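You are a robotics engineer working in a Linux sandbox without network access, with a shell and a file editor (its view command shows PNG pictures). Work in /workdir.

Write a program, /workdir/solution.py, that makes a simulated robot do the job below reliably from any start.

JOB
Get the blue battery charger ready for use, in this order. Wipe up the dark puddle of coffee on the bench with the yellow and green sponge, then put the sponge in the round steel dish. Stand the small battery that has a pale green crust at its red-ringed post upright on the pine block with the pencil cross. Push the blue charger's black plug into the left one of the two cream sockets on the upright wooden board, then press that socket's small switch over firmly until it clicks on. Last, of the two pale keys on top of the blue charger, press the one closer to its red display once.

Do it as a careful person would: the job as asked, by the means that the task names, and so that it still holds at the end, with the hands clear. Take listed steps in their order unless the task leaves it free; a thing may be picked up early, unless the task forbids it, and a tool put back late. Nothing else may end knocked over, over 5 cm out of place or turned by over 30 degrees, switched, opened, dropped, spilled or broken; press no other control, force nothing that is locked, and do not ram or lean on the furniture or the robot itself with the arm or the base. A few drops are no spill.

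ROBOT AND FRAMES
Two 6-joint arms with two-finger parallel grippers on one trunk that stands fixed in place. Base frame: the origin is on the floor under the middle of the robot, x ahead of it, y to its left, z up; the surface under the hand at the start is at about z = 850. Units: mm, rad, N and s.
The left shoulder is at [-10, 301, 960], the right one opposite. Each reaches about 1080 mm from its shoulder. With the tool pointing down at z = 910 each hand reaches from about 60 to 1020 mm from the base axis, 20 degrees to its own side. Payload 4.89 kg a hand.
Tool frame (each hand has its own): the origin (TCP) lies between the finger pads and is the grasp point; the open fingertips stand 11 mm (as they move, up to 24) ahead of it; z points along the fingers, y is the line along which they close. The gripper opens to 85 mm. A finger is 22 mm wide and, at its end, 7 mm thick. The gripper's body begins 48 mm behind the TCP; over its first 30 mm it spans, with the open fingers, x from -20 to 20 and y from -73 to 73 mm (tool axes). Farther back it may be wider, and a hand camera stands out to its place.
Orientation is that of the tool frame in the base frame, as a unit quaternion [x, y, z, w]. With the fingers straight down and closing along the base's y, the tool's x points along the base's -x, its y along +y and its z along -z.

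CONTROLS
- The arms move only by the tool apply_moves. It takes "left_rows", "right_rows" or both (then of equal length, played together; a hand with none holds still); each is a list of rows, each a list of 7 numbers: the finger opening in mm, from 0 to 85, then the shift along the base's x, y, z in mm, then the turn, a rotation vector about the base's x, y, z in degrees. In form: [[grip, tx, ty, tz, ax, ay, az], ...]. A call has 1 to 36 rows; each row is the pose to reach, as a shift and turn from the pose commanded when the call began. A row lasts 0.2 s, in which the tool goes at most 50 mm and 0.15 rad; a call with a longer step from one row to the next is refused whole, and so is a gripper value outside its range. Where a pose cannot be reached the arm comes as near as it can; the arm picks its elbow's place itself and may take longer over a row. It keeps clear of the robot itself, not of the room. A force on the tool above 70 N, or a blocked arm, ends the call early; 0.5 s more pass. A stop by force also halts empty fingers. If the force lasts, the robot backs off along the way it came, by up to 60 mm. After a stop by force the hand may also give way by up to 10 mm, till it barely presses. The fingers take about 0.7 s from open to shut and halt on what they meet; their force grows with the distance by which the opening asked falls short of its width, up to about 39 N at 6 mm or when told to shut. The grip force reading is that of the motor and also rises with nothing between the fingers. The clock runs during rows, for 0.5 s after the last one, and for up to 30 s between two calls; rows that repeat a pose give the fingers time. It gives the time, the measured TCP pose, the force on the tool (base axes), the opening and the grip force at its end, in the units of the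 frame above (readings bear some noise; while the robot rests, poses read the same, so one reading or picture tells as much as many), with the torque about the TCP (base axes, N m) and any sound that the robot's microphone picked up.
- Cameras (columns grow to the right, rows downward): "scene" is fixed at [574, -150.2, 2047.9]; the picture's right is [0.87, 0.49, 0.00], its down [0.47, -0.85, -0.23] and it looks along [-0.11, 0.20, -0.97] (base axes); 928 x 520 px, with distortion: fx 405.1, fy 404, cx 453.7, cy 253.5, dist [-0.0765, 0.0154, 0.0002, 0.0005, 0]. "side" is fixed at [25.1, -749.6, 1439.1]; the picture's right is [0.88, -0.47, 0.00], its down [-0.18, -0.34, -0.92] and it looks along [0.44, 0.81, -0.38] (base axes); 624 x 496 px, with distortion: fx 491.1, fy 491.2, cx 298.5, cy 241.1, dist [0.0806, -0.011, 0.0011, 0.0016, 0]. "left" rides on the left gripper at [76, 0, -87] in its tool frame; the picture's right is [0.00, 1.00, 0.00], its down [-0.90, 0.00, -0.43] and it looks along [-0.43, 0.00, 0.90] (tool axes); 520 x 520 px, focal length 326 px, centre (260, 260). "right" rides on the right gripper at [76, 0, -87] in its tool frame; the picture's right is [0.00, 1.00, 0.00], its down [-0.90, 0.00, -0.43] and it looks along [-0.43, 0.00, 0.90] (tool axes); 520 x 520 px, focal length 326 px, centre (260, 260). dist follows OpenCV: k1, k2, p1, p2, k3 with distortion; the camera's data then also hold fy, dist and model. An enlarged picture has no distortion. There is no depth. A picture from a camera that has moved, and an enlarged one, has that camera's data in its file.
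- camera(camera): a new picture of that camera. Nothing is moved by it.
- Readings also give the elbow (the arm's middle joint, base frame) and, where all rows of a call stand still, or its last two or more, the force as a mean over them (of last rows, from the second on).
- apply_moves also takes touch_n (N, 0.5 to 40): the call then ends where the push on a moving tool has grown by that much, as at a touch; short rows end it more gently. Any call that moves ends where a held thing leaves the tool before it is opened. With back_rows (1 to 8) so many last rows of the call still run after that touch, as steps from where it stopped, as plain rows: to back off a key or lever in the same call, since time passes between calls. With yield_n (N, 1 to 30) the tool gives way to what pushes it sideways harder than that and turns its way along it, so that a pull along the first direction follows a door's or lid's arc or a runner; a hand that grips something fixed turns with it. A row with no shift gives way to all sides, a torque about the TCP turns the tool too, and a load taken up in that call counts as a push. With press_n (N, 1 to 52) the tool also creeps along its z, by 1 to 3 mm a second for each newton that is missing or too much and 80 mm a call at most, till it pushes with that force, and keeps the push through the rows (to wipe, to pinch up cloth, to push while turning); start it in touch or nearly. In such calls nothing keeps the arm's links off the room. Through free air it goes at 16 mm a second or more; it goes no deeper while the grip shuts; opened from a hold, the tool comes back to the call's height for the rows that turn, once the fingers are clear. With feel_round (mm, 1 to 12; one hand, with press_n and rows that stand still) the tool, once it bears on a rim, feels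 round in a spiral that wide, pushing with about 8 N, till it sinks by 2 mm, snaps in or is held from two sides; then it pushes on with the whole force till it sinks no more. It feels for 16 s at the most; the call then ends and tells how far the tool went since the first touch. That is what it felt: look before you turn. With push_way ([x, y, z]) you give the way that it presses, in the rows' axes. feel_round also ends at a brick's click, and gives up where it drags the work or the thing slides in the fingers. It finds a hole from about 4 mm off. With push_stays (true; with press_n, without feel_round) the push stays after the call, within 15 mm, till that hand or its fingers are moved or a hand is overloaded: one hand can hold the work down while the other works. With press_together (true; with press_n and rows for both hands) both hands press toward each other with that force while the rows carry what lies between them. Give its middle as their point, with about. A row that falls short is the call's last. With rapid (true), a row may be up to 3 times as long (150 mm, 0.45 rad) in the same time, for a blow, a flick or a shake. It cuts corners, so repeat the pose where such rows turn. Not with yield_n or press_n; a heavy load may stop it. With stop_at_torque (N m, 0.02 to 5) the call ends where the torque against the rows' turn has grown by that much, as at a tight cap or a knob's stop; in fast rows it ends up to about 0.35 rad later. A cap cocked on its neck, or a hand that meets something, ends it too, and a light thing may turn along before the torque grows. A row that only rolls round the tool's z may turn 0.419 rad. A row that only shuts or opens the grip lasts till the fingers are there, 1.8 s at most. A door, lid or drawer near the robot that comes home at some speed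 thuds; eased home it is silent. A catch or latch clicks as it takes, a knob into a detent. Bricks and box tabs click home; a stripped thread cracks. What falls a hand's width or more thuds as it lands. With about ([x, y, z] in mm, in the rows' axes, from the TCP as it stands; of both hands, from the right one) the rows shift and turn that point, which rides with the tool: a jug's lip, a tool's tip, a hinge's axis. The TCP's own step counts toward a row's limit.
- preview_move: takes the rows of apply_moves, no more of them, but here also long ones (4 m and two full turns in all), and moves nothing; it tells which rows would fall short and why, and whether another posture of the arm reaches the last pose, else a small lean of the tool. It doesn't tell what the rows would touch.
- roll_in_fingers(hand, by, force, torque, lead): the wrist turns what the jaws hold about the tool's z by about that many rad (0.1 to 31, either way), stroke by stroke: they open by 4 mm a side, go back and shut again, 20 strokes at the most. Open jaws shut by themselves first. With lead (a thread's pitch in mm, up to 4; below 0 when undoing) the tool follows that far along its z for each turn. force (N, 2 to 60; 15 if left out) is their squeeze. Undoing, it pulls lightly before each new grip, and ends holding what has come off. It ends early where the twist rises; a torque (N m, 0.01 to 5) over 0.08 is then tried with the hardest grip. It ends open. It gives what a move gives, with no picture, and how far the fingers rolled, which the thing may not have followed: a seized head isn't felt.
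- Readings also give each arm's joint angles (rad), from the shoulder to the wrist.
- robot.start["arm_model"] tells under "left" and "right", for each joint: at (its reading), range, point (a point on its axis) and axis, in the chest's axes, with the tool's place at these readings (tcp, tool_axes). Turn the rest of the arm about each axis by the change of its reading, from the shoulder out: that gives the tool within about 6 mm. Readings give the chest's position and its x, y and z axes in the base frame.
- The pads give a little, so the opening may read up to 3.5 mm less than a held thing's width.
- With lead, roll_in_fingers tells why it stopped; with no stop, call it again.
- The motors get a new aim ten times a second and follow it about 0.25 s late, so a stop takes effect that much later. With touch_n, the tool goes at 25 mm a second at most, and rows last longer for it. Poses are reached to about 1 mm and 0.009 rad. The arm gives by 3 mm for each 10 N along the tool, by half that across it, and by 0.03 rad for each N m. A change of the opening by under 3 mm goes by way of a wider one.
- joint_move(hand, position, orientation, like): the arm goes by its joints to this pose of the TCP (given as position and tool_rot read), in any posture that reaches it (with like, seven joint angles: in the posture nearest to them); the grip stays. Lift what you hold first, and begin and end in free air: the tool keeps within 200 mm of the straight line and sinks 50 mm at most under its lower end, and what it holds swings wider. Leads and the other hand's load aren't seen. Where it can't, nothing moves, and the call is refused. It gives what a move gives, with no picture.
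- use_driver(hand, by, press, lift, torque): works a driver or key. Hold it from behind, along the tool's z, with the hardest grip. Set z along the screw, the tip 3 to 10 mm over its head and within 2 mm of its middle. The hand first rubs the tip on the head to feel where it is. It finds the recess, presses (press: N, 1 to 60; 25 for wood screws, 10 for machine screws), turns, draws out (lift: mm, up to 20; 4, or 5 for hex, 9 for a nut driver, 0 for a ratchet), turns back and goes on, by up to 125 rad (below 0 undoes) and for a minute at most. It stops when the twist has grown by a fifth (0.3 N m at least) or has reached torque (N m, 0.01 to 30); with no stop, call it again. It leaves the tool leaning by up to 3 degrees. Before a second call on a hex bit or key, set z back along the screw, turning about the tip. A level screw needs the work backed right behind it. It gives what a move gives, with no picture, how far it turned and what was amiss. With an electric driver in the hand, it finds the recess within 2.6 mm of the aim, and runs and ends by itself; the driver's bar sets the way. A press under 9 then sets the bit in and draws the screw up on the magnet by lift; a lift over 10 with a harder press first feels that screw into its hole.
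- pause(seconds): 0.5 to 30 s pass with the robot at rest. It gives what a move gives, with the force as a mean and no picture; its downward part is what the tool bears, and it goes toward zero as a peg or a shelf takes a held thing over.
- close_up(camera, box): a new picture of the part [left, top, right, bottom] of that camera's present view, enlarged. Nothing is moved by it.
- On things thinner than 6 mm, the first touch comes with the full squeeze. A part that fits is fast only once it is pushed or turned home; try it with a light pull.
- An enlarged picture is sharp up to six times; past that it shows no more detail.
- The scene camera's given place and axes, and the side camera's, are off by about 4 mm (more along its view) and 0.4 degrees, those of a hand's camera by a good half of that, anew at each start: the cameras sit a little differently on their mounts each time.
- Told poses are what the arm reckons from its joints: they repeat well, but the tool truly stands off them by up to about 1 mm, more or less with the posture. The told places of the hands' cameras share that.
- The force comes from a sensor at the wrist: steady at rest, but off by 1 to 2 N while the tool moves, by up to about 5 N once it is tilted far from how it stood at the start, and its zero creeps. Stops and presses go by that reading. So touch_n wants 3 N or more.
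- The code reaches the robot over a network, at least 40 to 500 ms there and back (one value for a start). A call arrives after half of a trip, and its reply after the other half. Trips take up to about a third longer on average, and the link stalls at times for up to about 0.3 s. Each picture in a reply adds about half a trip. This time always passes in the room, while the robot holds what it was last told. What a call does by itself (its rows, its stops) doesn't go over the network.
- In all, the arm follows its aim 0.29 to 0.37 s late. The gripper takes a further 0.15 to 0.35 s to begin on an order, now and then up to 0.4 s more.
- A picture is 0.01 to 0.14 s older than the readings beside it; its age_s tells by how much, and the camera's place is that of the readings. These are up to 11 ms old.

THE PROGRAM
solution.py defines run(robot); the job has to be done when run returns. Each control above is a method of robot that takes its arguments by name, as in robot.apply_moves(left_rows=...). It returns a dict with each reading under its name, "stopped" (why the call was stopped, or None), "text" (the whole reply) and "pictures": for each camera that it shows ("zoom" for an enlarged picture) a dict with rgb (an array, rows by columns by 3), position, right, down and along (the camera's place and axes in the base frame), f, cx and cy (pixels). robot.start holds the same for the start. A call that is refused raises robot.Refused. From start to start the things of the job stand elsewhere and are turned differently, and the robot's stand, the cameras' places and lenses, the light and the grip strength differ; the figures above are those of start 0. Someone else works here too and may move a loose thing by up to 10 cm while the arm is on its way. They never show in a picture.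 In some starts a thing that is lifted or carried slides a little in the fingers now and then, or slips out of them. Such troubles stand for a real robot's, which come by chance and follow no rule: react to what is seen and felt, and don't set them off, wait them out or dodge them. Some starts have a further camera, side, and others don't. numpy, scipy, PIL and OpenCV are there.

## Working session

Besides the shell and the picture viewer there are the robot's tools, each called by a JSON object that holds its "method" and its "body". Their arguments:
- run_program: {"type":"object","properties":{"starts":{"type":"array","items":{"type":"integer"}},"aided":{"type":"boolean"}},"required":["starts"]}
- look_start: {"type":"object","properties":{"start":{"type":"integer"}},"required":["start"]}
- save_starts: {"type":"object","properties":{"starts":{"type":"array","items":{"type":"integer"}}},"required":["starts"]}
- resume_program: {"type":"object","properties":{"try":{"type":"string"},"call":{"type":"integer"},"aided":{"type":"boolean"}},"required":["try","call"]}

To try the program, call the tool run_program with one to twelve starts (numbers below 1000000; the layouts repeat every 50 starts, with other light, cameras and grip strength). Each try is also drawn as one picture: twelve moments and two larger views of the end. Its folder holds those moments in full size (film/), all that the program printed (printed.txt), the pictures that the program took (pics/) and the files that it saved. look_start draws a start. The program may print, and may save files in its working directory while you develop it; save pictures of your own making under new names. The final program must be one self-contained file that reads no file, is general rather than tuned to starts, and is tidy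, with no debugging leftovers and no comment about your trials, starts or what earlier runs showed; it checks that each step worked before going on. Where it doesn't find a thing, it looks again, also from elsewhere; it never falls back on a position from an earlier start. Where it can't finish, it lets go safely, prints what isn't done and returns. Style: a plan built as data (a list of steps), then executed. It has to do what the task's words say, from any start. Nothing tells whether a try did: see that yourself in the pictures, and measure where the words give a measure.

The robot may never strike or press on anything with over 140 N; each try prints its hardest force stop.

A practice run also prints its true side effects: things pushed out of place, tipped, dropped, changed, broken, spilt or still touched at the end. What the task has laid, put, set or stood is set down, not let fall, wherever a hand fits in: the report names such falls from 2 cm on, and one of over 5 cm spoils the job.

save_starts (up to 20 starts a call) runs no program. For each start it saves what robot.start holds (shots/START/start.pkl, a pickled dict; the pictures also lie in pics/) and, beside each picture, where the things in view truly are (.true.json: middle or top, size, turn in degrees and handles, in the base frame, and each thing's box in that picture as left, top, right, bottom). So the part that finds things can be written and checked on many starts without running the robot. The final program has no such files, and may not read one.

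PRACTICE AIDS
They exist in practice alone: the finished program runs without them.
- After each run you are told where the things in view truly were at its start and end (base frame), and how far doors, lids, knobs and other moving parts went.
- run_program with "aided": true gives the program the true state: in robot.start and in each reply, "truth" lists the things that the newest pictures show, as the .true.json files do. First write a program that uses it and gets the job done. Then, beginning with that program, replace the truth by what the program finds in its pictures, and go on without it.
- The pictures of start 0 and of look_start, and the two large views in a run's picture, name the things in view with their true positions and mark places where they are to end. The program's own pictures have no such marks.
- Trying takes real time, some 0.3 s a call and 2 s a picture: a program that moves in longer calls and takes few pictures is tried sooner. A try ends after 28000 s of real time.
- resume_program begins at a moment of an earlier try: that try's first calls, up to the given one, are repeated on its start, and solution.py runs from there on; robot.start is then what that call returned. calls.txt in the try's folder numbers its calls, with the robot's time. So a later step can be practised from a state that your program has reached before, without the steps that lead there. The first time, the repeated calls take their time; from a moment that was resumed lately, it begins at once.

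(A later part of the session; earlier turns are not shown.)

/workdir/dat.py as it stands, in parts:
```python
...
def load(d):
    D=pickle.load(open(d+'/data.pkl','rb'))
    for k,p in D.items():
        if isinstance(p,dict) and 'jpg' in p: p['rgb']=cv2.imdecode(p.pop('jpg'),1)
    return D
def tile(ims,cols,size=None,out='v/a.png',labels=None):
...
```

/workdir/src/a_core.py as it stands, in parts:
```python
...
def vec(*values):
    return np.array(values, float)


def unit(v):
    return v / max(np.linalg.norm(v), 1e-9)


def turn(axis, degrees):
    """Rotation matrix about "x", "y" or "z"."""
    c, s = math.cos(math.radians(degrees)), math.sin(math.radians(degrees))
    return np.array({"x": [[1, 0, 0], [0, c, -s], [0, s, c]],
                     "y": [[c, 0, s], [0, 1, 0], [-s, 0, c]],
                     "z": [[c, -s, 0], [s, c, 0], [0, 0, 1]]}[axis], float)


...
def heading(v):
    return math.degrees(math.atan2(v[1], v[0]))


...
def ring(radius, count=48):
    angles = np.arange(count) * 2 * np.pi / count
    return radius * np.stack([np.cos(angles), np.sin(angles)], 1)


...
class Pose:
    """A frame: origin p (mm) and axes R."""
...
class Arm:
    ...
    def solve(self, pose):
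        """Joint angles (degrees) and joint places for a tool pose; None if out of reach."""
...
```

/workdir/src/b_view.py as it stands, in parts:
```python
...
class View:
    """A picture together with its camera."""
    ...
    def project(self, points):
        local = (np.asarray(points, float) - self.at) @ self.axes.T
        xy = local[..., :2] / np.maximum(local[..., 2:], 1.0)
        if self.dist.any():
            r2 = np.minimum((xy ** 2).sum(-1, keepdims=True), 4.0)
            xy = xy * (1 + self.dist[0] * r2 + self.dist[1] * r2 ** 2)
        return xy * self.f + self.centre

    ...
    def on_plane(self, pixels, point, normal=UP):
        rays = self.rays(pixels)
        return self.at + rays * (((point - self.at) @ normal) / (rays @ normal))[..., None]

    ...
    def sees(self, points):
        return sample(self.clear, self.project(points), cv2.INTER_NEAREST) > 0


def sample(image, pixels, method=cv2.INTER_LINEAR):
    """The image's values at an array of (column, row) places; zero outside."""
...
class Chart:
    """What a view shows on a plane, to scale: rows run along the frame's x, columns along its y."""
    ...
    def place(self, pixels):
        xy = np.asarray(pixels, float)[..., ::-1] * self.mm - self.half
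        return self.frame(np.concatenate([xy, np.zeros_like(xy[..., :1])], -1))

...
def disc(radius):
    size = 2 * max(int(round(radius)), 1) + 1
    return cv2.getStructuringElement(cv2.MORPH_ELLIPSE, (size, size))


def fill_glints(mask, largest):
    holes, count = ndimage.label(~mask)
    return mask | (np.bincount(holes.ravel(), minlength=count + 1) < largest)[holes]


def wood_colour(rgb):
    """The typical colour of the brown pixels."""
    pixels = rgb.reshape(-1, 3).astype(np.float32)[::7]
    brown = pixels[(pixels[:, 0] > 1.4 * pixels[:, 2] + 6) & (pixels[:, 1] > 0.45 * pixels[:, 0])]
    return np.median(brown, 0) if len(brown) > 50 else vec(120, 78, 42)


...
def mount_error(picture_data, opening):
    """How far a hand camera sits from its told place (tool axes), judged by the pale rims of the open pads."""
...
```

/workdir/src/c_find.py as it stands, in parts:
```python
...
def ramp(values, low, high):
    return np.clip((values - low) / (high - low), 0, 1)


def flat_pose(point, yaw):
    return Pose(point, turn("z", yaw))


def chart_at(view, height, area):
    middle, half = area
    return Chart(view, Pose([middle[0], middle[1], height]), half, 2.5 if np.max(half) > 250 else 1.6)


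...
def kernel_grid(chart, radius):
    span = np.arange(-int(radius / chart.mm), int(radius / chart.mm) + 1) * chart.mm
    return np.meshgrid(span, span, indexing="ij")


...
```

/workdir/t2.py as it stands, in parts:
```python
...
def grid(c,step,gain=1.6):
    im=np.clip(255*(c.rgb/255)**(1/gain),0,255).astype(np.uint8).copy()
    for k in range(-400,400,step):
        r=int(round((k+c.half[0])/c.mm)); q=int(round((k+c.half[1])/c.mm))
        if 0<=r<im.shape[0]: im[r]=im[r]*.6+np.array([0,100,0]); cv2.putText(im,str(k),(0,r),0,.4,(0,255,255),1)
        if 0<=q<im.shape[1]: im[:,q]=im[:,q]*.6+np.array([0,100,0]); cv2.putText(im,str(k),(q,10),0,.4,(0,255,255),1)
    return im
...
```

```bash
cd /workdir && cat dev.py dat.py mont.py t2.py t3.py t7.py t9.py ex3.py ex4.py show_truth.py
```

```text
import pickle
REC={}
def truth(r):
    return {x['name']:x for x in r['truth']}
def rec(rig,name,cam='zoom'):
    p=dict(rig.lastpic['pictures'][cam]); p['jpg']=cv2.imencode('.png',p.pop('rgb'))[1]
    p['tool']={h:(rig.pose(h).p,rig.pose(h).R) for h in HANDS}; p['truth']=rig.lastpic.get('truth'); REC[name]=p
    pickle.dump(REC,open('data.pkl','wb'))
_call=Rig.call
def call(self,name,**k):
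    r=_call(self,name,**k)
    if r.get('pictures'): self.lastpic=r
    return r
Rig.call=call
def say(rig,tag,h):
    n=rig.now; print(tag,n['t'],n[h+'_position'],'F',n[h+'_contact_force'],'T',n[h+'_wrist_torque'],'o',n[h+'_opening'],n[h+'_finger_force'],n['stopped'],{k:v for k,v in n.items() if not k.startswith(('left','right','chest')) and k not in('t','text','stopped','truth','pictures')})
import pickle,glob,cv2,numpy as np
from PIL import Image
def load(d):
    D=pickle.load(open(d+'/data.pkl','rb'))
    for k,p in D.items():
        if isinstance(p,dict) and 'jpg' in p: p['rgb']=cv2.imdecode(p.pop('jpg'),1)
    return D
def tile(ims,cols,size=None,out='v/a.png',labels=None):
    ims=[np.ascontiguousarray(m if m.ndim==3 else np.dstack([m]*3)).astype(np.uint8) for m in ims]
    if size: ims=[cv2.resize(m,(int(m.shape[1]*size/m.shape[0]),size),interpolation=cv2.INTER_AREA) for m in ims]
    h=max(m.shape[0] for m in ims);w=max(m.shape[1] for m in ims)
    W=np.zeros((h*((len(ims)+cols-1)//cols),w*cols,3),np.uint8)
    for i,m in enumerate(ims):
        m=m.copy()
        if labels: cv2.putText(m,str(labels[i]),(3,14),0,.5,(0,255,255),1)
        W[(i//cols)*h:(i//cols)*h+m.shape[0],(i%cols)*w:(i%cols)*w+m.shape[1]]=m
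    Image.fromarray(W).save(out)
S=[0,2,3,5,8,9,10,12,15,18]
import sys,glob
from PIL import Image, ImageDraw
def mont(files,out,cols=3,size=None):
    ims=[Image.open(f).convert('RGB') for f in files]
    if size: ims=[m.resize((int(m.width*size/m.height),size),Image.LANCZOS) for m in ims]
    w=max(m.width for m in ims);h=max(m.height for m in ims)
    W=Image.new('RGB',(w*min(cols,len(ims)),h*((len(ims)+cols-1)//cols)))
    for i,m in enumerate(ims):
        ImageDraw.Draw(m).text((3,3),'/'.join(files[i].split('/')[-3:]).replace('pics/',''),fill=(255,255,0))
        W.paste(m,((i%cols)*w,(i//cols)*h))
    W.save(out)
if __name__=='__main__':
    mont(sys.argv[3:],'v/a.png',int(sys.argv[1]),int(sys.argv[2]) or None)
exec(open('src/a_core.py').read()+open('src/b_view.py').read())
from dat import *
def grid(c,step,gain=1.6):
    im=np.clip(255*(c.rgb/255)**(1/gain),0,255).astype(np.uint8).copy()
    for k in range(-400,400,step):
        r=int(round((k+c.half[0])/c.mm)); q=int(round((k+c.half[1])/c.mm))
        if 0<=r<im.shape[0]: im[r]=im[r]*.6+np.array([0,100,0]); cv2.putText(im,str(k),(0,r),0,.4,(0,255,255),1)
        if 0<=q<im.shape[1]: im[:,q]=im[:,q]*.6+np.array([0,100,0]); cv2.putText(im,str(k),(q,10),0,.4,(0,255,255),1)
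    return im
if __name__=='__main__':
    D=load('runs/005_start8'); ims=[]
    for n,half,mm,st,z0 in(('side3',32,0.1,5,20),('side1',32,.1,5,20),('wide3',192,.6,30,-120)):
        p=D[n]; v=View(p); T=Pose(*p['tool']['right'])
        ax=np.array([[0,1,0],[0,0,1],[1,0,0.]]) if n!='side1' else np.array([[0,0,-1],[0,1,0],[1,0,0.]])
        c=Chart(v,T@Pose([0,0,z0],ax),half,mm); ims.append(grid(c,st))
    D=load('runs/004_start8')
    so=vec(648,-200,1003); A=np.array([[0,0,-1],[0,-1,0],[-1,0,0.]])
    for n in('so0','so1'):
        c=Chart(View(D[n]),Pose(so+[-18,0,0],A),64,.2); ims.append(grid(c,10,0.5))
    c=Chart(View(D['so3']),Pose(so+[-18,0,30]),64,.2); ims.append(grid(c,10,0.5))
    tile(ims,3)
exec(''.join(open(f'src/{n}.py').read() for n in('a_core','b_view','d_plug')))
from dat import *
import time
def draw(v,plug,off=np.zeros(2),blk=[]):
    im=np.clip(255*(v.rgb/255)**0.7,0,255).astype(np.uint8).copy(); P=plug.shifted(off@v.axes[:2])
    pts,n,l=plug_outline(v,P,list(blk),True)
    for u in v.project(P(pts)): cv2.circle(im,(int(round(u[0])),int(round(u[1]))),2,(0,255,0),-1)
    return im
def cmp(plug,t):
    c=plug([6.9,0,-4.5]); return np.round(c-t['centre'],1),'yaw',round(wrap(heading(plug.R[:,0])+90),1),round(wrap(heading(-plug.R[:,1])-180),1),t['yaw'],'tilt',round(angle_between(plug.R[:,2],-UP),1),t['tilt']
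if __name__=='__main__':
    ims=[]
    for s in S:
        D=load(f'runs/003_start{s}'); t=D['truth']['blue charger plug']
        e=mount_error(D['sr'],85.1)[0]; V=[View(D['plug%d'%i],e) for i in range(4) if (s,i) not in((0,1),(8,2),(8,3))]
        t0=time.time(); G=plug_guesses(V,np.array(t['centre'])+[5,-8,6]); F=PlugFit(V); plug,sc=F.best(G)
        print(s,*cmp(plug,t),round(sc,2),F.match(plug,F.offsets).round(2),'off',np.abs(F.offsets).max().round(1),round(time.time()-t0,1))
        if s in(2,5,12,15): ims+=[draw(v,plug,o)[60:460,60:460] for v,o in zip(V,F.offsets)]
    tile(ims,8,240)
exec(''.join(open(f'src/{n}.py').read() for n in('a_core','b_view','d_plug')))
from dat import *
sift=cv2.SIFT_create(3000,contrastThreshold=0.01); out=[]
for s in S:
    D=load(f'runs/003_start{s}'); ee=np.array([np.r_[mount_error(D[n],85.1)] for n in('sr','battery','block','plugwide')]); e=np.median(ee,0)[:3]
    N=['sr','battery','block','plugwide','plug0','plug1','plug2','plug3']; c0=Pose([*D['truth']['blue charger plug']['centre'][:2],850]); V=[View(D[n],e) for n in N]
    C=[Chart(v,c0,120,.5) for v in V]; K=[sift.detectAndCompute(cv2.cvtColor(c.rgb.astype(np.uint8),cv2.COLOR_RGB2GRAY),c.seen.astype(np.uint8)) for c in C]
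    M=[]
    for i in range(len(N)):
        for j in range(i):
            if K[i][1] is None or K[j][1] is None: continue
            m=[(C[i].place(K[i][0][a.queryIdx].pt),C[j].place(K[j][0][a.trainIdx].pt)) for a in cv2.BFMatcher(crossCheck=True).match(K[i][1],K[j][1])]
            m=np.array([(a,b) for a,b in m if np.linalg.norm(a-b)<4])
            if len(m)>8:
                d=m[:,1]-m[:,0]; m=m[np.linalg.norm(d-np.median(d,0),axis=1)<.8][:15]
                if len(m): M.append((i,j,V[i].project(m[:,0]),V[j].project(m[:,1])))
    def res(x):
        W=[View({**D[n],'rgb':D[n]['rgb'][:2,:2]},e+x[:3]) for n in N]
        return np.concatenate([(W[i].on_plane(a,c0.p)-W[j].on_plane(b,c0.p))[:,:2].ravel() for i,j,a,b in M])
    r=least_squares(res,np.zeros(3),loss='soft_l1',f_scale=.5); out.append(r.x)
    print(s,e.round(2),ee.std(0).round(2)[:3],'bench says +',r.x.round(2),res(np.zeros(3)).std().round(2),r.fun.std().round(2))
print(np.mean(out,0),np.std(out,0))
exec(''.join(open(f'src/{n}.py').read() for n in('a_core','b_view','c_find','d_plug')))
from dat import *
import sys,time
def err(f,t):
    if f is None: return 'NONE'
    if 'corners' in t:
        c=np.array(t['corners']); e=c[1]-c[0]; e=e if np.linalg.norm(e[:2])>75 else c[2]-c[1]; y=heading(e)
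    else: y=t['yaw']
    return '%.2f/%.1f/%.0f'%(f[0],np.linalg.norm(f[1].p[:2]-t['centre'][:2]),0 if 'dish' in t['name'] else wrap(heading(f[1].R[:,0])-y,180))
FN={'sponge':(find_sponge,'sponge'),'block':(find_block,'marked pine block'),'battery':(find_battery,'gate battery'),'dish':(find_dish,'steel parts dish')}
if __name__=='__main__':
  for s in S:
    D=load(f'runs/003_start{s}'); T=D['truth']; E={'left':mount_error(D['sl'],85.1)[0],'right':mount_error(D['sr'],85.1)[0]}
    W=[View(D['sl'],E['left']),View(D['sr'],E['right']),View(D['scene'])]; t0=time.time()
    out=[]
    for k,(fn,n) in FN.items():
        c=View(D[k],E['left' if k in('sponge','dish') else 'right'])
        out.append(k[:3]+' '+' '.join(err(fn(v,BENCH_AREA),T[n]) for v in W)+' c:'+err(fn(c,(np.array(T[n]['centre'])+[20,-30,0],200)),T[n]))
    so=np.array(T['inner bench outlet']['centre']); pt={'name':'dish','centre':so+[-139,399,0],'yaw':0}
    out.append('pud '+' '.join(err(find_puddle(v,BENCH_AREA),pt) for v in W)+' c:'+err(find_puddle(View(D['puddle'],E['left']),(pt['centre'],170)),pt))
    out.append('plug '+' '.join(str([(round(a,2),int(np.linalg.norm(p[:2]-T['blue charger plug']['centre'][:2]))) for a,p in find_plugs(v,BENCH_AREA)[:2]]) for v in W).replace(' ',''))
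    print(s,' | '.join(out),round(time.time()-t0))
def run(robot):
    rig=Rig(robot); T=truth(robot.start); C=lambda n:np.array(T[n]['centre'])
    so=C('inner bench outlet'); pud=vec(so[0]-139,so[1]+399,850)
    rig.move('right',Pose([350,-350,1250],DOWN))
    c=np.array(T['sponge']['corners']); e=c[1]-c[0]
    if np.linalg.norm(e[:2])<75: e=c[2]-c[1]
    R=turn('z',wrap(heading(e),180))@DOWN; s=C('sponge')
    rig.move('left',Pose([s[0],s[1],1000],R)); rig.move('left',Pose([s[0],s[1],878],R),mm=20)
    rig.set_grip('left',50); say(rig,'grip50','left')
    rig.set_grip('left',44); say(rig,'grip44','left')
    rig.move('left',Pose([s[0],s[1],960],R)); say(rig,'lift','left')
    picture(rig,'left'); rec(rig,'sp_held','left')
    R=DOWN
    rig.move('left',Pose(pud+[0,50,100],R))
    rig.feel('left',Pose(pud+[0,50,15],R),4); say(rig,'touch','left')
    rig.move('right',camera_pose(pud,60,55,330))
    close_picture(rig,'right',pud+[0,0,30],110); rec(rig,'w0')
    z=rig.pose('left').p[2]
    rig.play('left',rig.steps('left',[Pose([pud[0],pud[1]-30,z],R),Pose([pud[0],pud[1]+80,z],R)],12,5),press_n=6); say(rig,'wipe','left')
    close_picture(rig,'right',pud+[0,0,30],110); rec(rig,'w1')
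    rig.move('right',Pose([350,-350,1250],DOWN))
    p=rig.pose('left').p; rig.move('left',Pose([p[0],p[1],980],R))
    d=C('steel parts dish'); rig.move('left',Pose([d[0],d[1],980],R)); picture(rig,'left'); rec(rig,'dish_held','left')
    rig.feel('left',Pose([d[0],d[1],865],R),4); say(rig,'dish','left')
    rig.set_grip('left',72); rig.move('left',Pose([d[0],d[1],1080],R)); rig.set_grip('left',85)
    picture(rig,'left'); rec(rig,'dish_done','left')
    rig.move('left',camera_pose(pud,0,10,280)); close_picture(rig,'left',pud,110); rec(rig,'w2')
    rig.move('left',Pose([380,400,1200],DOWN))
    b=C('gate battery'); R=turn('z',wrap(T['gate battery']['yaw'],180))@DOWN
    rig.move('right',Pose([b[0],b[1],1050],R)); rig.move('right',Pose([b[0],b[1],922],R),mm=20)
    rig.set_grip('right',0); say(rig,'bat','right')
    rig.move('right',Pose([b[0],b[1],985],R),mm=10); say(rig,'batlift','right'); picture(rig,'right'); rec(rig,'bat_held','right')
    k=C('marked pine block'); R=turn('z',wrap(T['marked pine block']['yaw'],180))@DOWN
    rig.move('right',Pose([k[0],k[1],985],R),mm=20,degrees=5); say(rig,'batover','right')
    rig.feel('right',Pose([k[0],k[1],945],R),12); say(rig,'batdown','right')
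    rig.set_grip('right',85); say(rig,'batopen','right'); rig.move('right',Pose([k[0],k[1],1150],R))
    for i,(az,sl) in enumerate([(0,75),(30,70),(-30,60),(0,35)]):
        rig.move('right',Pose([420,-250,1200],DOWN)); rig.move('right',camera_pose(so+[-18,0,0],az,sl,260)); close_picture(rig,'right',so+[-18,0,0],70); rec(rig,'so%d'%i)
    pl=C('blue charger plug'); ga=T['blue charger plug']['yaw']-90; g=turn('z',ga)[:,0]; pl=pl-6.5*g
    R=turn('z',ga-180)@DOWN
    rig.move('right',Pose([pl[0],pl[1],1150],R)); rig.set_grip('right',55); rig.move('right',Pose([pl[0],pl[1],895],R),mm=20)
    rig.set_grip('right',0); say(rig,'plug','right')
    P=vec(560,0,1060); rig.move('right',Pose(P,R),mm=15); say(rig,'pluglift','right')
    picture(rig,'right'); rec(rig,'own','right')
    Q=P-[0,0,22]
    rig.move('left',camera_pose(Q,-60,88,230))
    picture(rig,'left'); rec(rig,'wide0','left')
    for i,y in enumerate([-105,-60,-15,30,75]):
        rig.move('right',Pose(P,turn('z',y)@DOWN)); close_picture(rig,'left',Q,35); rec(rig,'side%d'%i); say(rig,'side','right')
    rig.move('left',camera_pose(P+[0,0,90],-60,88,380)); picture(rig,'left'); rec(rig,'wide1','left')
    rig.move('right',Pose(P,turn('z',-60)@DOWN)); picture(rig,'left'); rec(rig,'wide2','left')
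    R=turn('z',90)@turn('y',-70)@DOWN
    rig.move('right',Pose(P,turn('z',90)@DOWN)); rig.move('right',Pose(P,R)); Q=rig.pose('right')([0,0,30])
    rig.move('left',camera_pose(Q,-75,92,230)); close_picture(rig,'left',Q,35); rec(rig,'front')
def run(robot):
    rig=Rig(robot); T=truth(robot.start); C=lambda n:np.array(T[n]['centre'])
    so=C('inner bench outlet'); pud=vec(so[0]-139,so[1]+399,850)
    rig.move('left',Pose([380,400,1200],DOWN))
    pl=C('blue charger plug'); ga=T['blue charger plug']['yaw']-90; g=turn('z',ga)[:,0]; pl=pl-6.5*g
    R=turn('z',ga-180)@DOWN
    rig.move('right',Pose([pl[0],pl[1],1150],R)); rig.set_grip('right',55); rig.move('right',Pose([pl[0],pl[1],895],R),mm=20)
    rig.set_grip('right',0); say(rig,'plug','right')
    P=vec(540,60,1060); rig.move('right',Pose(P,R),mm=15); say(rig,'pluglift','right')
    picture(rig,'right'); rec(rig,'own','right')
    Q=P-[0,0,22]
    rig.move('left',camera_pose(Q,-60,88,230))
    picture(rig,'left'); rec(rig,'wide0','left')
    for i,y in enumerate([-105,-60,-15,30,75]):
        rig.move('right',Pose(P,turn('z',y)@DOWN)); close_picture(rig,'left',Q,35); rec(rig,'side%d'%i); say(rig,'side','right')
    rig.move('left',camera_pose(P+[0,0,90],-60,88,380)); picture(rig,'left'); rec(rig,'wide1','left')
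    rig.move('right',Pose(P,turn('z',-60)@DOWN)); picture(rig,'left'); rec(rig,'wide2','left')
    R=turn('z',90)@turn('y',-70)@DOWN
    rig.move('right',Pose(P,turn('z',90)@DOWN)); rig.move('right',Pose(P,R)); Q=rig.pose('right')([0,0,30])
    rig.move('left',camera_pose(Q,-75,92,230)); close_picture(rig,'left',Q,35); rec(rig,'front')
    rig.move('left',Pose([380,420,1200],DOWN))
    rig.move('right',Pose(P,turn('z',90)@DOWN)); rig.move('right',Pose(P,turn('z',30)@DOWN))
    rig.move('left',camera_pose(P+[0,0,90],-60,88,300)); picture(rig,'left'); rec(rig,'wide3','left')
import json,glob,sys,pickle,os
for s in sorted(int(d) for d in os.listdir('shots')):
    if len(sys.argv)>1 and not(int(sys.argv[1])<=s<=int(sys.argv[2])): continue
    T={}
    for f in glob.glob(f'shots/{s}/pics/*.true.json'):
        for t in json.load(open(f))['things']: T[t['name']]=t
    st=pickle.load(open(f'shots/{s}/start.pkl','rb'))
    def g(n):
        t=T.get(n)
        if not t: return '-'
        return ','.join('%d'%v for v in t['centre'])+(' y%d'%t['yaw'] if 'yaw' in t else '')+(' t%d'%t['tilt'] if n=='blue charger plug' else '')
    print(s,'|'.join(g(n) for n in ['sponge','steel parts dish','gate battery','marked pine block','blue charger plug','inner bench outlet','rate key']), 'side' in st['pictures'], set(T)-{'sponge','steel parts dish','gate battery','marked pine block','blue charger plug','inner bench outlet','rate key','inner bench outlet switch'} or '')
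```

View /workdir/start0/pics/000_scene.png

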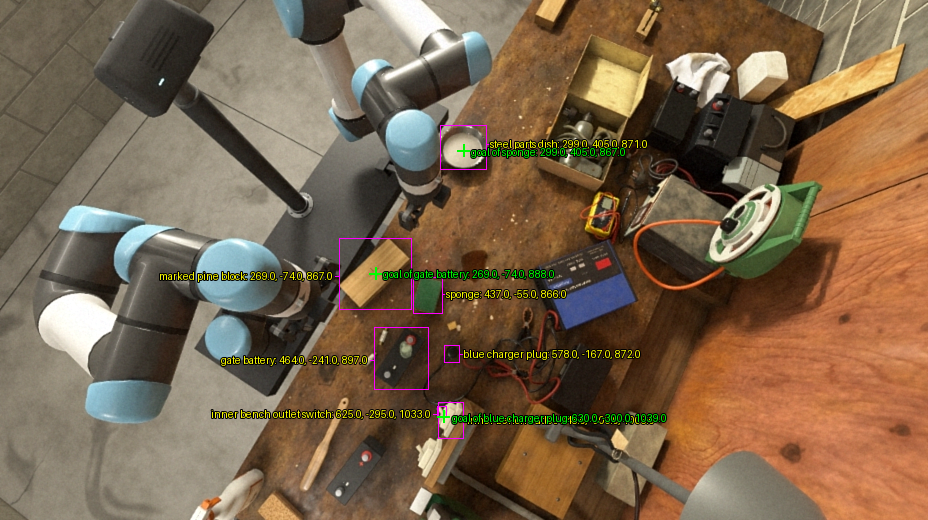

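View /workdir/start0/pics/000_side.png

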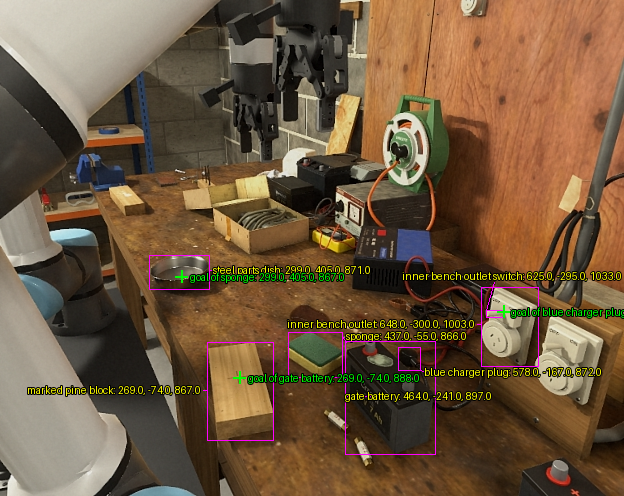

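```bash
cd /workdir && (time python3 t3.py) 2>&1 | tail -15; python3 - <<'E'
from dat import *
D=load('runs/004_start8'); A=load('runs/003_start0'); B=load('runs/003_start5')
tile([D['so0']['rgb'],D['so1']['rgb'],D['so3']['rgb'],A['socket_far']['rgb'],A['sr']['rgb'],A['charger']['rgb'],B['socket_far']['rgb'],B['sr']['rgb']],4,400)
for n in('socket_far','charger'): print(A[n]['position'],A[n]['along'],A[n]['f'])
E
```

```text
0 [-0.8 -1.5  1.8] yaw -9.0 170.9 -9.0 tilt 12.2 12 0.79 [0.82 0.79 0.7 ] off 0.5 0.9
2 [1.  0.5 0.7] yaw 130.9 -44.8 135.0 tilt 23.2 23 0.79 [0.8  0.81 0.72] off 1.5 1.4
3 [1.3 0.9 1.5] yaw 164.0 -15.2 165.0 tilt 10.1 10 0.76 [0.78 0.84 0.54] off 0.8 1.4
5 [ 1.3 -0.1  2.2] yaw -54.4 118.2 -62.0 tilt 58.4 58 0.77 [0.76 0.8  0.74] off 0.9 1.3
8 [ 1.2  0.8 -1.8] yaw 176.6 -3.4 176.0 tilt 0.9 0 0.68 [0.64 0.83 0.64] off 1.4 0.7
9 [1.  1.4 1.2] yaw 148.1 -29.7 150.0 tilt 16.8 17 0.74 [0.73 0.86 0.61] off 1.2 1.3
10 [-0.7 -0.8  0.2] yaw -17.4 163.6 -17.0 tilt 29.2 29 0.82 [0.85 0.78 0.73] off 0.6 1.4
12 [-0.9 -0.5  1.1] yaw -80.9 89.6 -91.0 tilt 33.1 33 0.78 [0.79 0.81 0.7 ] off 0.9 1.3
15 [ 0.1 -1.1  1.4] yaw -97.3 50.4 -130.0 tilt 64.3 64 0.77 [0.77 0.8  0.76] off 0.9 1.0
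18 [-0.5 -0.9  1.1] yaw -53.9 128.7 -51.0 tilt 55.8 56 0.77 [0.78 0.79 0.69] off 0.6 1.2

real	0m17.993s
user	0m17.857s
sys	0m1.366s
[ 304.1 -170.2 1387.6] [ 4.309e-01 -1.000e-04 -9.024e-01] 990.7
[ 724.5  223.8 1197.3] [ 0.4304 -0.0012 -0.9027] 325.8
```

View /workdir/v/a.png

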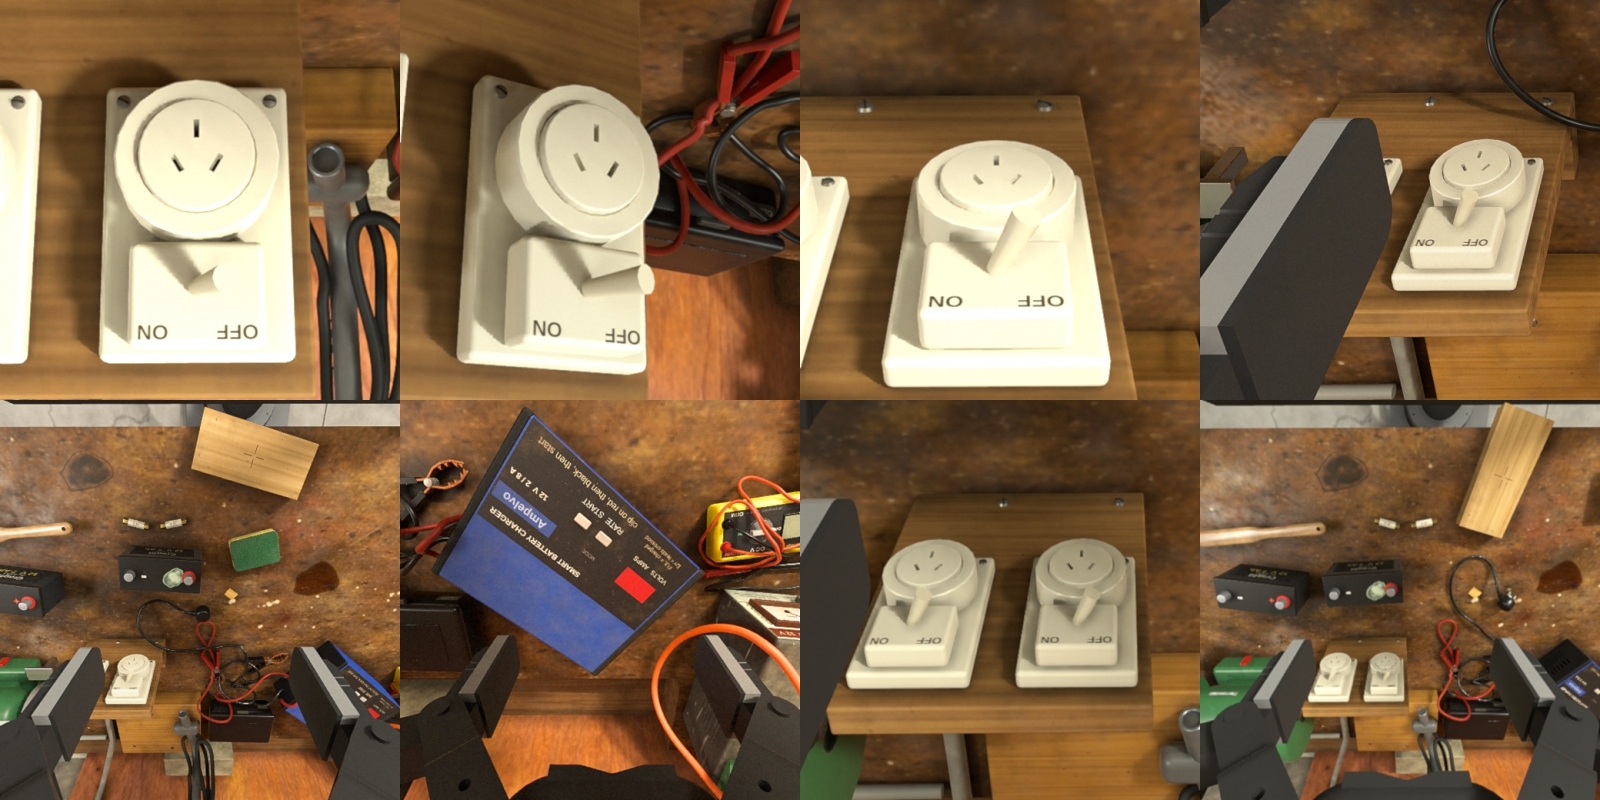

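```bash
cd /workdir && python3 - <<'E'
import pickle,numpy as np
for s in range(20):
    st=pickle.load(open(f'shots/{s}/start.pkl','rb'))
    if s==0: print(np.degrees(st['arm_model']['right']['range']).round(0).tolist(), list(st.keys()))
    print(s,st['left_position'],st['right_position'],st['left_tool_rot'],st['chest position'],end=' | ') if s<8 else 0
E
sed -n 1,60p runs/004_start8/printed.txt | cut -c1-260; python3 - <<'E'
from dat import *
A=load('runs/003_start0'); B=load('runs/003_start5')
tile([load(f'runs/003_start{s}')['sr']['rgb'][:420] for s in S],5,330,labels=S)
E
```

```text
[[-170.0, 170.0], [-95.0, 112.0], [0.0, 0.0], [2.0, 164.0], [-66.0, 273.0], [-170.0, 170.0], [-175.0, 175.0]] ['stopped', 'text', 't', 'left_position', 'left_tool_rot', 'left_contact_force', 'left_wrist_torque', 'left_opening', 'left_finger_force', 'left_joint angles', 'left_elbow', 'right_position', 'right_tool_rot', 'right_contact_force', 'right_wrist_torque', 'right_opening', 'right_finger_force', 'right_joint angles', 'right_elbow', 'chest position', 'chest axes', 'pictures', 'arm_model']
0 [380.5, 75.8, 1246.6] [333.2, -199.1, 1347.1] [0.0, 1.0, 0.0, -0.001] [0.0, -0.2, 960.0] | 1 [380.8, 71.4, 1246.6] [492.9, -267.1, 1247.3] [0.0, 1.0, 0.001, -0.001] [-0.0, -0.1, 959.9] | 2 [430.2, 199.6, 1247.1] [434.7, -190.4, 1247.1] [0.0, 1.0, 0.0, 0.0] [0.2, -0.0, 959.9] | 3 [493.8, 265.6, 1248.0] [369.6, -118.4, 1283.2] [-0.001, 1.0, 0.0, 0.002] [-0.0, 0.1, 959.9] | 4 [361.9, 141.1, 1329.5] [333.9, -197.5, 1310.4] [0.0, 1.0, 0.0, 0.0] [-0.1, 0.0, 959.9] | 5 [339.3, 188.7, 1322.7] [366.1, -129.2, 1271.5] [0.0, 1.0, 0.0, 0.0] [-0.0, 0.0, 960.2] | 6 [357.4, 150.9, 1312.3] [373.9, -103.4, 1247.1] [-0.001, 1.0, 0.0, 0.0] [0.0, -0.0, 960.1] | 7 [421.7, 217.7, 1269.8] [365.8, -128.9, 1290.6] [0.0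, 1.0, -0.001, -0.001] [-0.1, 0.1, 960.1] | grip50 10.7 [394.9, 221.0, 880.1] F [-0.5, 0.0, 3.8] T [-0.01, -0.02, 0.0] o 51.4 6.0 None {}
grip44 12.5 [395.2, 220.9, 880.1] F [-0.8, -0.1, 5.3] T [0.02, -0.03, -0.01] o 45.5 8.1 None {}
lift 13.9 [393.8, 221.6, 958.2] F [0.0, -0.2, -0.5] T [0.02, 0.01, -0.02] o 45.1 5.8 None {}
touch 21.9 [508.9, 248.6, 886.9] F [-0.7, -0.7, 2.5] T [0.06, -0.02, 0.02] o 45.5 7.0 stopped in row 20 (left hand): the force on the tool changed by as much as was asked; the commanded pose now lies on the row's line, as far along as the tool got {'stopped in
wipe 31.0 [509.2, 277.9, 881.4] F [0.1, -3.8, 5.2] T [-0.1, 0.05, 0.02] o 45.5 7.6 None {}
dish 45.8 [315.8, 524.0, 897.5] F [-0.5, -0.1, 1.7] T [-0.02, -0.03, 0.01] o 45.5 6.4 stopped in row 25 (left hand): the force on the tool changed by as much as was asked; the commanded pose now lies on the row's line, as far along as the tool got {'stopped in
bat 67.7 [495.7, -119.7, 922.5] F [1.8, 0.8, -0.4] T [-0.26, -0.19, 0.01] o 64.4 41.5 None {}
batlift 70.4 [496.7, -120.9, 984.4] F [-0.2, -0.1, -22.8] T [0.01, -0.03, -0.01] o 64.4 40.7 None {}
batover 74.6 [331.9, 61.5, 985.3] F [-0.6, -0.8, -22.6] T [0.11, -0.1, 0.0] o 64.4 40.5 None {}
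batdown 77.5 [331.8, 60.9, 958.1] F [-0.6, -0.3, -20.7] T [0.11, -0.16, 0.02] o 64.4 40.9 stopped in row 12 (right hand): the force on the tool changed by as much as was asked; the commanded pose now lies on the row's line, as far along as the tool got {'stopp
batopen 79.3 [331.8, 60.9, 958.1] F [-0.7, 0.0, 0.0] T [-0.01, -0.1, 0.0] o 84.7 0.0 None {}
plug 117.7 [498.0, -2.0, 895.6] F [0.2, -0.2, 0.2] T [0.01, 0.02, 0.02] o 0.0 29.8 None {}
pluglift 121.5 [560.1, -0.5, 1059.1] F [0.4, -0.4, -0.5] T [0.06, 0.05, 0.0] o 0.0 29.9 None {}
side 127.2 [559.8, 0.3, 1060.0] F [0.4, -0.7, -0.6] T [0.09, 0.04, 0.0] o 0.0 30.1 None {}
side 130.2 [560.1, 0.3, 1060.4] F [0.1, 0.2, -0.1] T [-0.04, 0.0, 0.0] o 0.0 30.1 None {}
side 133.1 [560.1, 0.2, 1060.0] F [-0.4, -0.1, -0.6] T [0.01, -0.07, 0.01] o 0.0 29.8 None {}
side 136.1 [560.3, -0.1, 1060.0] F [-0.3, -0.7, -1.0] T [0.1, -0.06, 0.0] o 0.0 30.2 None {}
side 139.0 [559.7, -0.2, 1060.2] F [0.0, -0.4, 0.1] T [0.06, -0.02, 0.0] o 0.0 30.3 None {}
```

View /workdir/v/a.png

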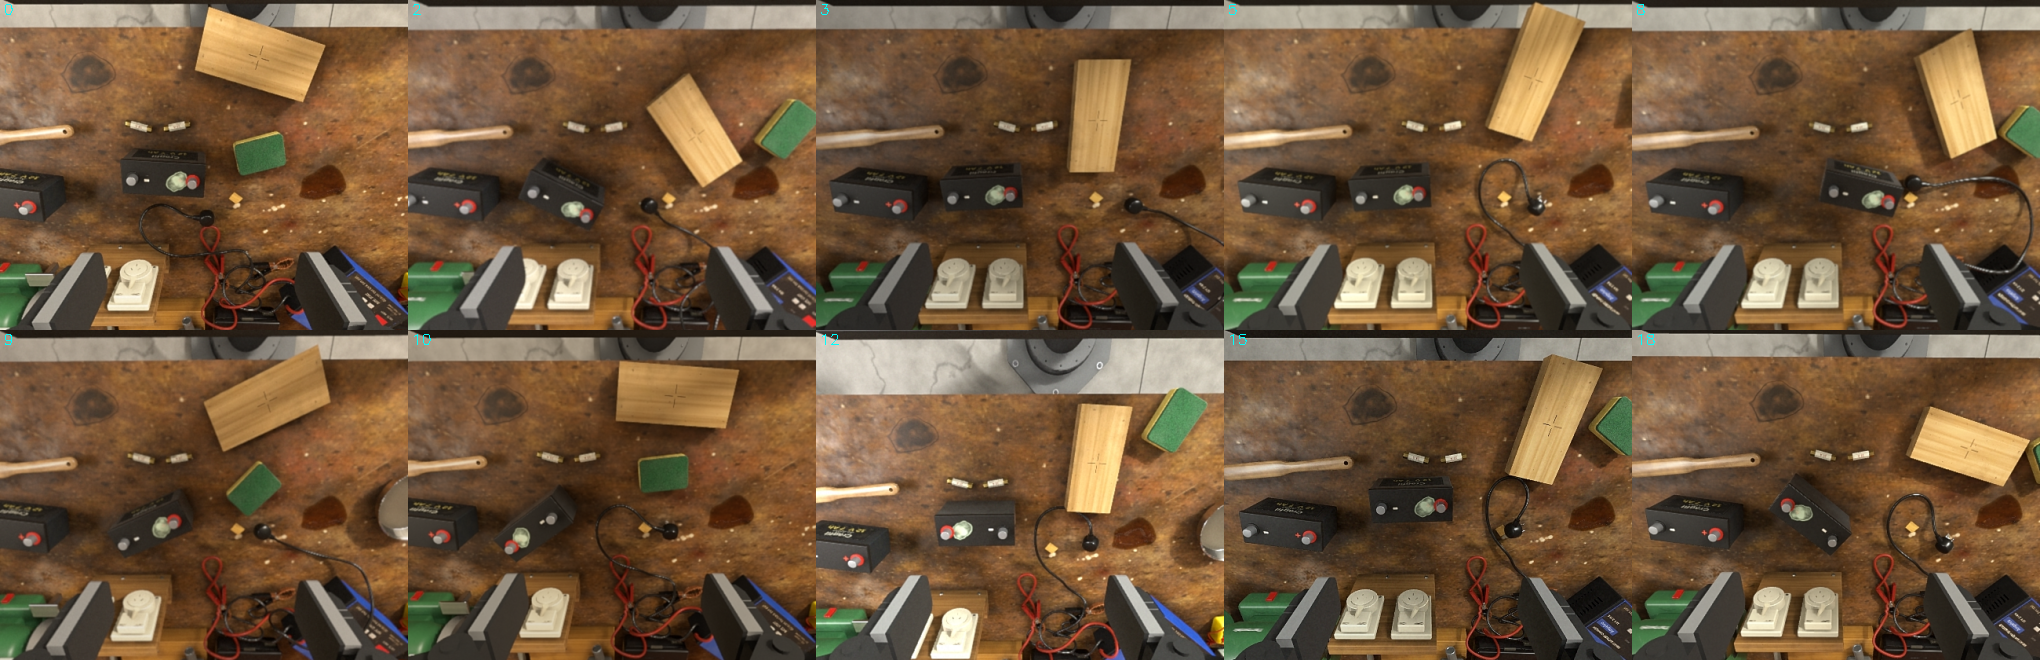

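```bash
cd /workdir && cat > src/e_fixed.py <<'E'


# ---------------------------------------------------------------- the sockets and the charger
# Socket frame: the frame of a plug that sits fully home in it.

FACING = np.array([[0.0, 0.0, 1.0], [0.0, 1.0, 0.0], [-1.0, 0.0, 0.0]])
SOCKET_HEIGHT, SOCKET_PITCH = BENCH + 135.5, 100.0
LEVER_PIVOT, LEVER_LENGTH = vec(-47.5, 0, 6), 24.0
KEY_HEIGHT = BENCH + 92


def creaminess(view):
    rgb = cv2.GaussianBlur(view.rgb.astype(np.float32), (0, 0), 1.0)
    red, green, blue = np.moveaxis(rgb / wood_colour(rgb) + 0.02, -1, 0)
    return (ramp(green / red, 1.15, 1.3) * ramp(blue / red, 1.5, 1.8) * ramp(green, 1.1, 1.5)).astype(np.float32)


def find_sockets(view, area):
    """The left one of two cream sockets that stand side by side."""
    middle, half = area[0], np.broadcast_to(area[1], 2)
    x, y = np.meshgrid(*(middle[k] + np.arange(-half[k], half[k], 5.0) for k in (0, 1)))
    places = np.stack([x.ravel(), y.ravel(), np.full(x.size, SOCKET_HEIGHT)], 1)
    places = places[view.sees(places) & view.sees(places - [0, SOCKET_PITCH, 0])]
    if len(places) == 0:
        return None
    on = np.r_[np.c_[ring(22, 8), np.zeros(8)], [(-56, -18, 8), (-56, 18, 8), (-68, -29, 26), (-68, 29, 26)]]
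    off = np.array([(down, across, 36) for down in (-60, -30, 0, 30) for across in (-50, 50)]
                   + [(down, across, 36) for down in (-86, 100) for across in (-20, 0, 20)], float)
    cream, scores = creaminess(view), []
    for shift in (0, -SOCKET_PITCH):
        inside, outside = (sample(cream, view.project(places[:, None] + (points + [0, shift, 0]) @ FACING.T)).mean(1)
                           for points in (on, off))
        scores.append(inside - outside)
    score = np.minimum(*scores) + 0.2 * np.maximum(*scores)
    if score.max() < 0.65:
        return None
    return float(score.max()), Pose(places[score > score.max() - 0.03].mean(0), FACING)


def find_slots(view, socket):
    """Where the middle of a socket's three slots shows, on the plane of its supposed face; or None."""
    chart = Chart(view, socket, 44, 0.25)
    tone = np.log(chart.rgb.mean(2) + 25)
    dark = np.minimum(cv2.morphologyEx(tone, cv2.MORPH_BLACKHAT, disc(2.2 / chart.mm)), 0.45)
    pale = cv2.blur(((chart.tint[..., 2] > 1.5 * chart.tint[..., 0]) & chart.seen).astype(np.float32), (101, 101)) > 0.8
    x, y = kernel_grid(chart, 16)
    marks = []
    for px, py, angle in PINS:
        c, s = turn("z", angle)[:2, 0]
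        along, across = np.abs(c * (x - px) + s * (y - py)), np.abs(c * (y - py) - s * (x - px))
        slot = ramp(along, 3.7, 3.1) * ramp(across, 1.3, 0.6)
        halo = ramp(along, 6.0, 5.5) * ramp(across, 3.5, 3.0) * np.maximum(along > 4.2, across > 1.8)
        marks.append(cv2.filter2D(dark, -1, (slot / slot.sum() - halo / halo.sum()).astype(np.float32)))
    scores = (np.min(marks, 0) + np.mean(marks, 0)) * pale
    if scores.max() < 0.08:
        return None
    peak = np.array(np.unravel_index(scores.argmax(), scores.shape))
    top = np.argwhere(scores > 0.9 * scores.max())
    return chart.place(top[np.abs(top - peak).max(1) < 8].mean(0)[::-1])


def crossing(views, points):
    """The point nearest to the lines from each camera through its point, and the largest miss."""
    across = [np.eye(3) - np.outer(ray, ray) for ray in (unit(point - view.at) for view, point in zip(views, points))]
    where = np.linalg.solve(sum(across), sum(a @ view.at for a, view in zip(across, views)))
    return where, max(np.linalg.norm(a @ (where - view.at)) for a, view in zip(across, views))


def blobs(chart, mask, thinnest, sizes):
    """The patches of a mask, without its thin parts, whose areas (square mm) lie within the sizes."""
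    labels, count = ndimage.label(cv2.morphologyEx((mask & chart.seen).astype(np.uint8), cv2.MORPH_OPEN,
                                                   disc(thinnest / 2 / chart.mm)))
    areas = np.bincount(labels.ravel(), minlength=count + 1) * chart.mm ** 2
    return [labels == label for label in range(1, count + 1) if sizes[0] < areas[label] < sizes[1]]


def find_charger(view, area):
    """The red display beside the blue half of the charger's top; x of the pose points away from the blue."""
    chart = chart_at(view, KEY_HEIGHT, area)
    red, green, blue = np.moveaxis(chart.rgb + 4, -1, 0)
    bluish = (blue > 1.3 * red) & (blue > 1.2 * green) & (blue > 45) & chart.seen
    best = None
    for blob in blobs(chart, fill_glints((red > 2.3 * green) & (red > 2.2 * blue) & (red > 70), 500 / chart.mm ** 2), 13, (350, 1500)):
        middle = chart.points[blob].mean(0)
        near = bluish & (np.linalg.norm(chart.points - middle, axis=-1) < 130)
        score = min(1.0, near.sum() * chart.mm ** 2 / 4000)
        if score > 0.3 and (best is None or score > best[0]):
            best = (score, flat_pose(middle, heading(middle - chart.points[near].mean(0))))
    return best


def find_keys(view, display):
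    """The middles of the two pale keys, the one nearer to the display first; or None."""
    chart = Chart(view, Pose([*display[:2], KEY_HEIGHT]), 125, 0.6)
    tone = chart.rgb[..., 1]
    keys = []
    for blob in blobs(chart, (tone > 1.35 * chart.wood[1]) & (chart.tint[..., 1] > 1.15 * chart.tint[..., 0]), 5.5, (70, 330)):
        away = ndimage.distance_transform_edt(~blob) * chart.mm
        around = chart.rgb[(away > 2) & (away < 6)]
        red, green, blue = np.median(around, 0)
        if (around[:, 1] < 0.6 * np.median(tone[blob])).mean() > 0.8 and blue < 1.3 * red and red < 1.9 * green:
            keys.append(chart.points[blob].mean(0))
    pairs = [(a, b) for a in keys for b in keys if 20 < np.linalg.norm(a - b) < 34
             and 35 < np.linalg.norm(a - display) < np.linalg.norm(b - display) - 12]
    return pairs[0] if len(pairs) == 1 else None
E
cat > t10.py <<'E'
exec(''.join(open(f'src/{n}.py').read() for n in('a_core','b_view','c_find','d_plug','e_fixed')))
from dat import *
from t2 import grid
import time
AREA=(vec(650,0,850),(250,700))
def f(r,t): return 'NONE' if r is None else '%.2f %s'%(r[0],(r[1].p-t)[:2].round(0))
for s in S:
    D=load(f'runs/003_start{s}'); T=D['truth']; E={'left':mount_error(D['sl'],85.1)[0],'right':mount_error(D['sr'],85.1)[0]}
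    so=np.array(T['inner bench outlet']['centre'])+[-18,0,-17.5]; key=np.array(T['rate key']['centre'])
    t0=time.time(); W=[View(D['sl'],E['left']),View(D['sr'],E['right']),View(D['scene']),View(D['battery'],E['right'])]
    a=[f(find_sockets(v,AREA),so) for v in W]
    v=View(D['socket_far'],E['right']); sl=find_slots(v,Pose(so+[3,6,-5],FACING)); 
    if sl is not None: sl=(v.on_plane(v.project(sl),so,vec(1,0,0))-so).round(1)
    c=View(D['charger'],E['left']); ch=[find_charger(v,(vec(750,200,850),(250,500))) for v in(W[0],W[2],c)]
    k=find_keys(c,ch[2][1].p)
    print(s,a,sl,[f(r,key) for r in ch],round(heading(ch[2][1].R[:,0])),k and [(x-key).round(1) for x in k],round(time.time()-t0,1))
tile([grid(Chart(c,Pose([*key[:2],940]),200,.7),50)],1)
D=load('runs/004_start8'); so=vec(630,-200,985.5)
V=[View(D['so%d'%i],E['right']*0+mount_error(load('runs/003_start8')['sr'],85.1)[0]) for i in range(4)]; P=[find_slots(v,Pose(so+[4,-5,3],FACING)) for v in V]
print(crossing(V,P),crossing(V[:2],P[:2]),crossing(V[1:3],P[1:3]))
E
python3 t10.py
```

```text
0 ['NONE', 'NONE', '1.00 [17.  2.]', 'NONE'] [ 0.  -0.8  1. ] ['1.00 [49. 38.]', '1.00 [50. 34.]', '1.00 [50. 35.]'] 119 None 0.4
2 ['NONE', 'NONE', '1.15 [-5. -2.]', '1.02 [5. 0.]'] [0.  1.4 0.6] ['1.00 [50. 32.]', '1.00 [43. 26.]', '1.00 [52. 34.]'] 117 None 0.4
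3 ['NONE', '1.20 [ 8. -2.]', '0.94 [10.  0.]', '1.20 [ 7. -1.]'] [ 0.  -1.2  2.5] ['1.00 [54. 35.]', '1.00 [57. 40.]', '1.00 [54. 36.]'] 118 None 0.3
5 ['NONE', '1.20 [ 8. -2.]', '1.12 [ 5. -5.]', '1.20 [ 8. -1.]'] [0.  0.3 3.5] ['1.00 [54. 37.]', '1.00 [50. 32.]', '1.00 [53. 36.]'] 118 [array([1.9, 1.4, 2. ]), array([-15.4, -19.1,   2. ])] 0.4
8 ['NONE', '1.20 [ 6. -2.]', '1.06 [ 5. -5.]', '0.86 [ 5. -5.]'] [ 0.   0.2 -0.2] ['1.00 [51. 35.]', '1.00 [51. 29.]', '1.00 [52. 36.]'] 117 [array([0.3, 1.7, 2. ]), array([-16.9, -18.7,   2. ])] 0.5
9 ['NONE', 'NONE', '1.18 [10. -2.]', 'NONE'] [0.  3.3 4.3] ['1.00 [51. 36.]', '1.00 [60. 34.]', '1.00 [53. 34.]'] 118 None 0.5
10 ['NONE', 'NONE', '1.06 [ 0. -2.]', '1.03 [2. 2.]'] [ 0.   1.6 -0.6] ['1.00 [47. 37.]', '1.00 [44. 32.]', '1.00 [49. 36.]'] 118 [array([-2. ,  1.5,  2. ]), array([-19.3, -19.1,   2. ])] 0.5
12 ['NONE', 'NONE', '1.00 [17. -9.]', 'NONE'] [0.  1.2 2.4] ['1.00 [52. 31.]', '1.00 [50. 28.]', '1.00 [52. 33.]'] 118 None 0.5
15 ['NONE', '1.20 [ 8. -2.]', '1.04 [10.  0.]', '1.07 [10. 10.]'] [0.  0.2 4. ] ['1.00 [49. 34.]', '1.00 [56. 38.]', '1.00 [52. 34.]'] 117 None 0.5
18 ['NONE', '1.20 [ 2. -2.]', '1.12 [0. 0.]', '1.03 [5. 4.]'] [ 0.  -0.2 -1.9] ['1.00 [46. 33.]', '1.00 [48. 41.]', '1.00 [50. 35.]'] 117 [array([-1.2,  1. ,  2. ]), array([-18.6, -19.4,   2. ])] 0.5
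(array([ 629.84621301, -199.84778831,  985.76827776]), np.float64(0.1300792953071791)) (array([ 629.66304702, -199.94961589,  985.88083018]), np.float64(0.08534107174426361)) (array([ 629.86624097, -199.79119927,  985.78906472]), np.float64(0.07392322919485934))
```

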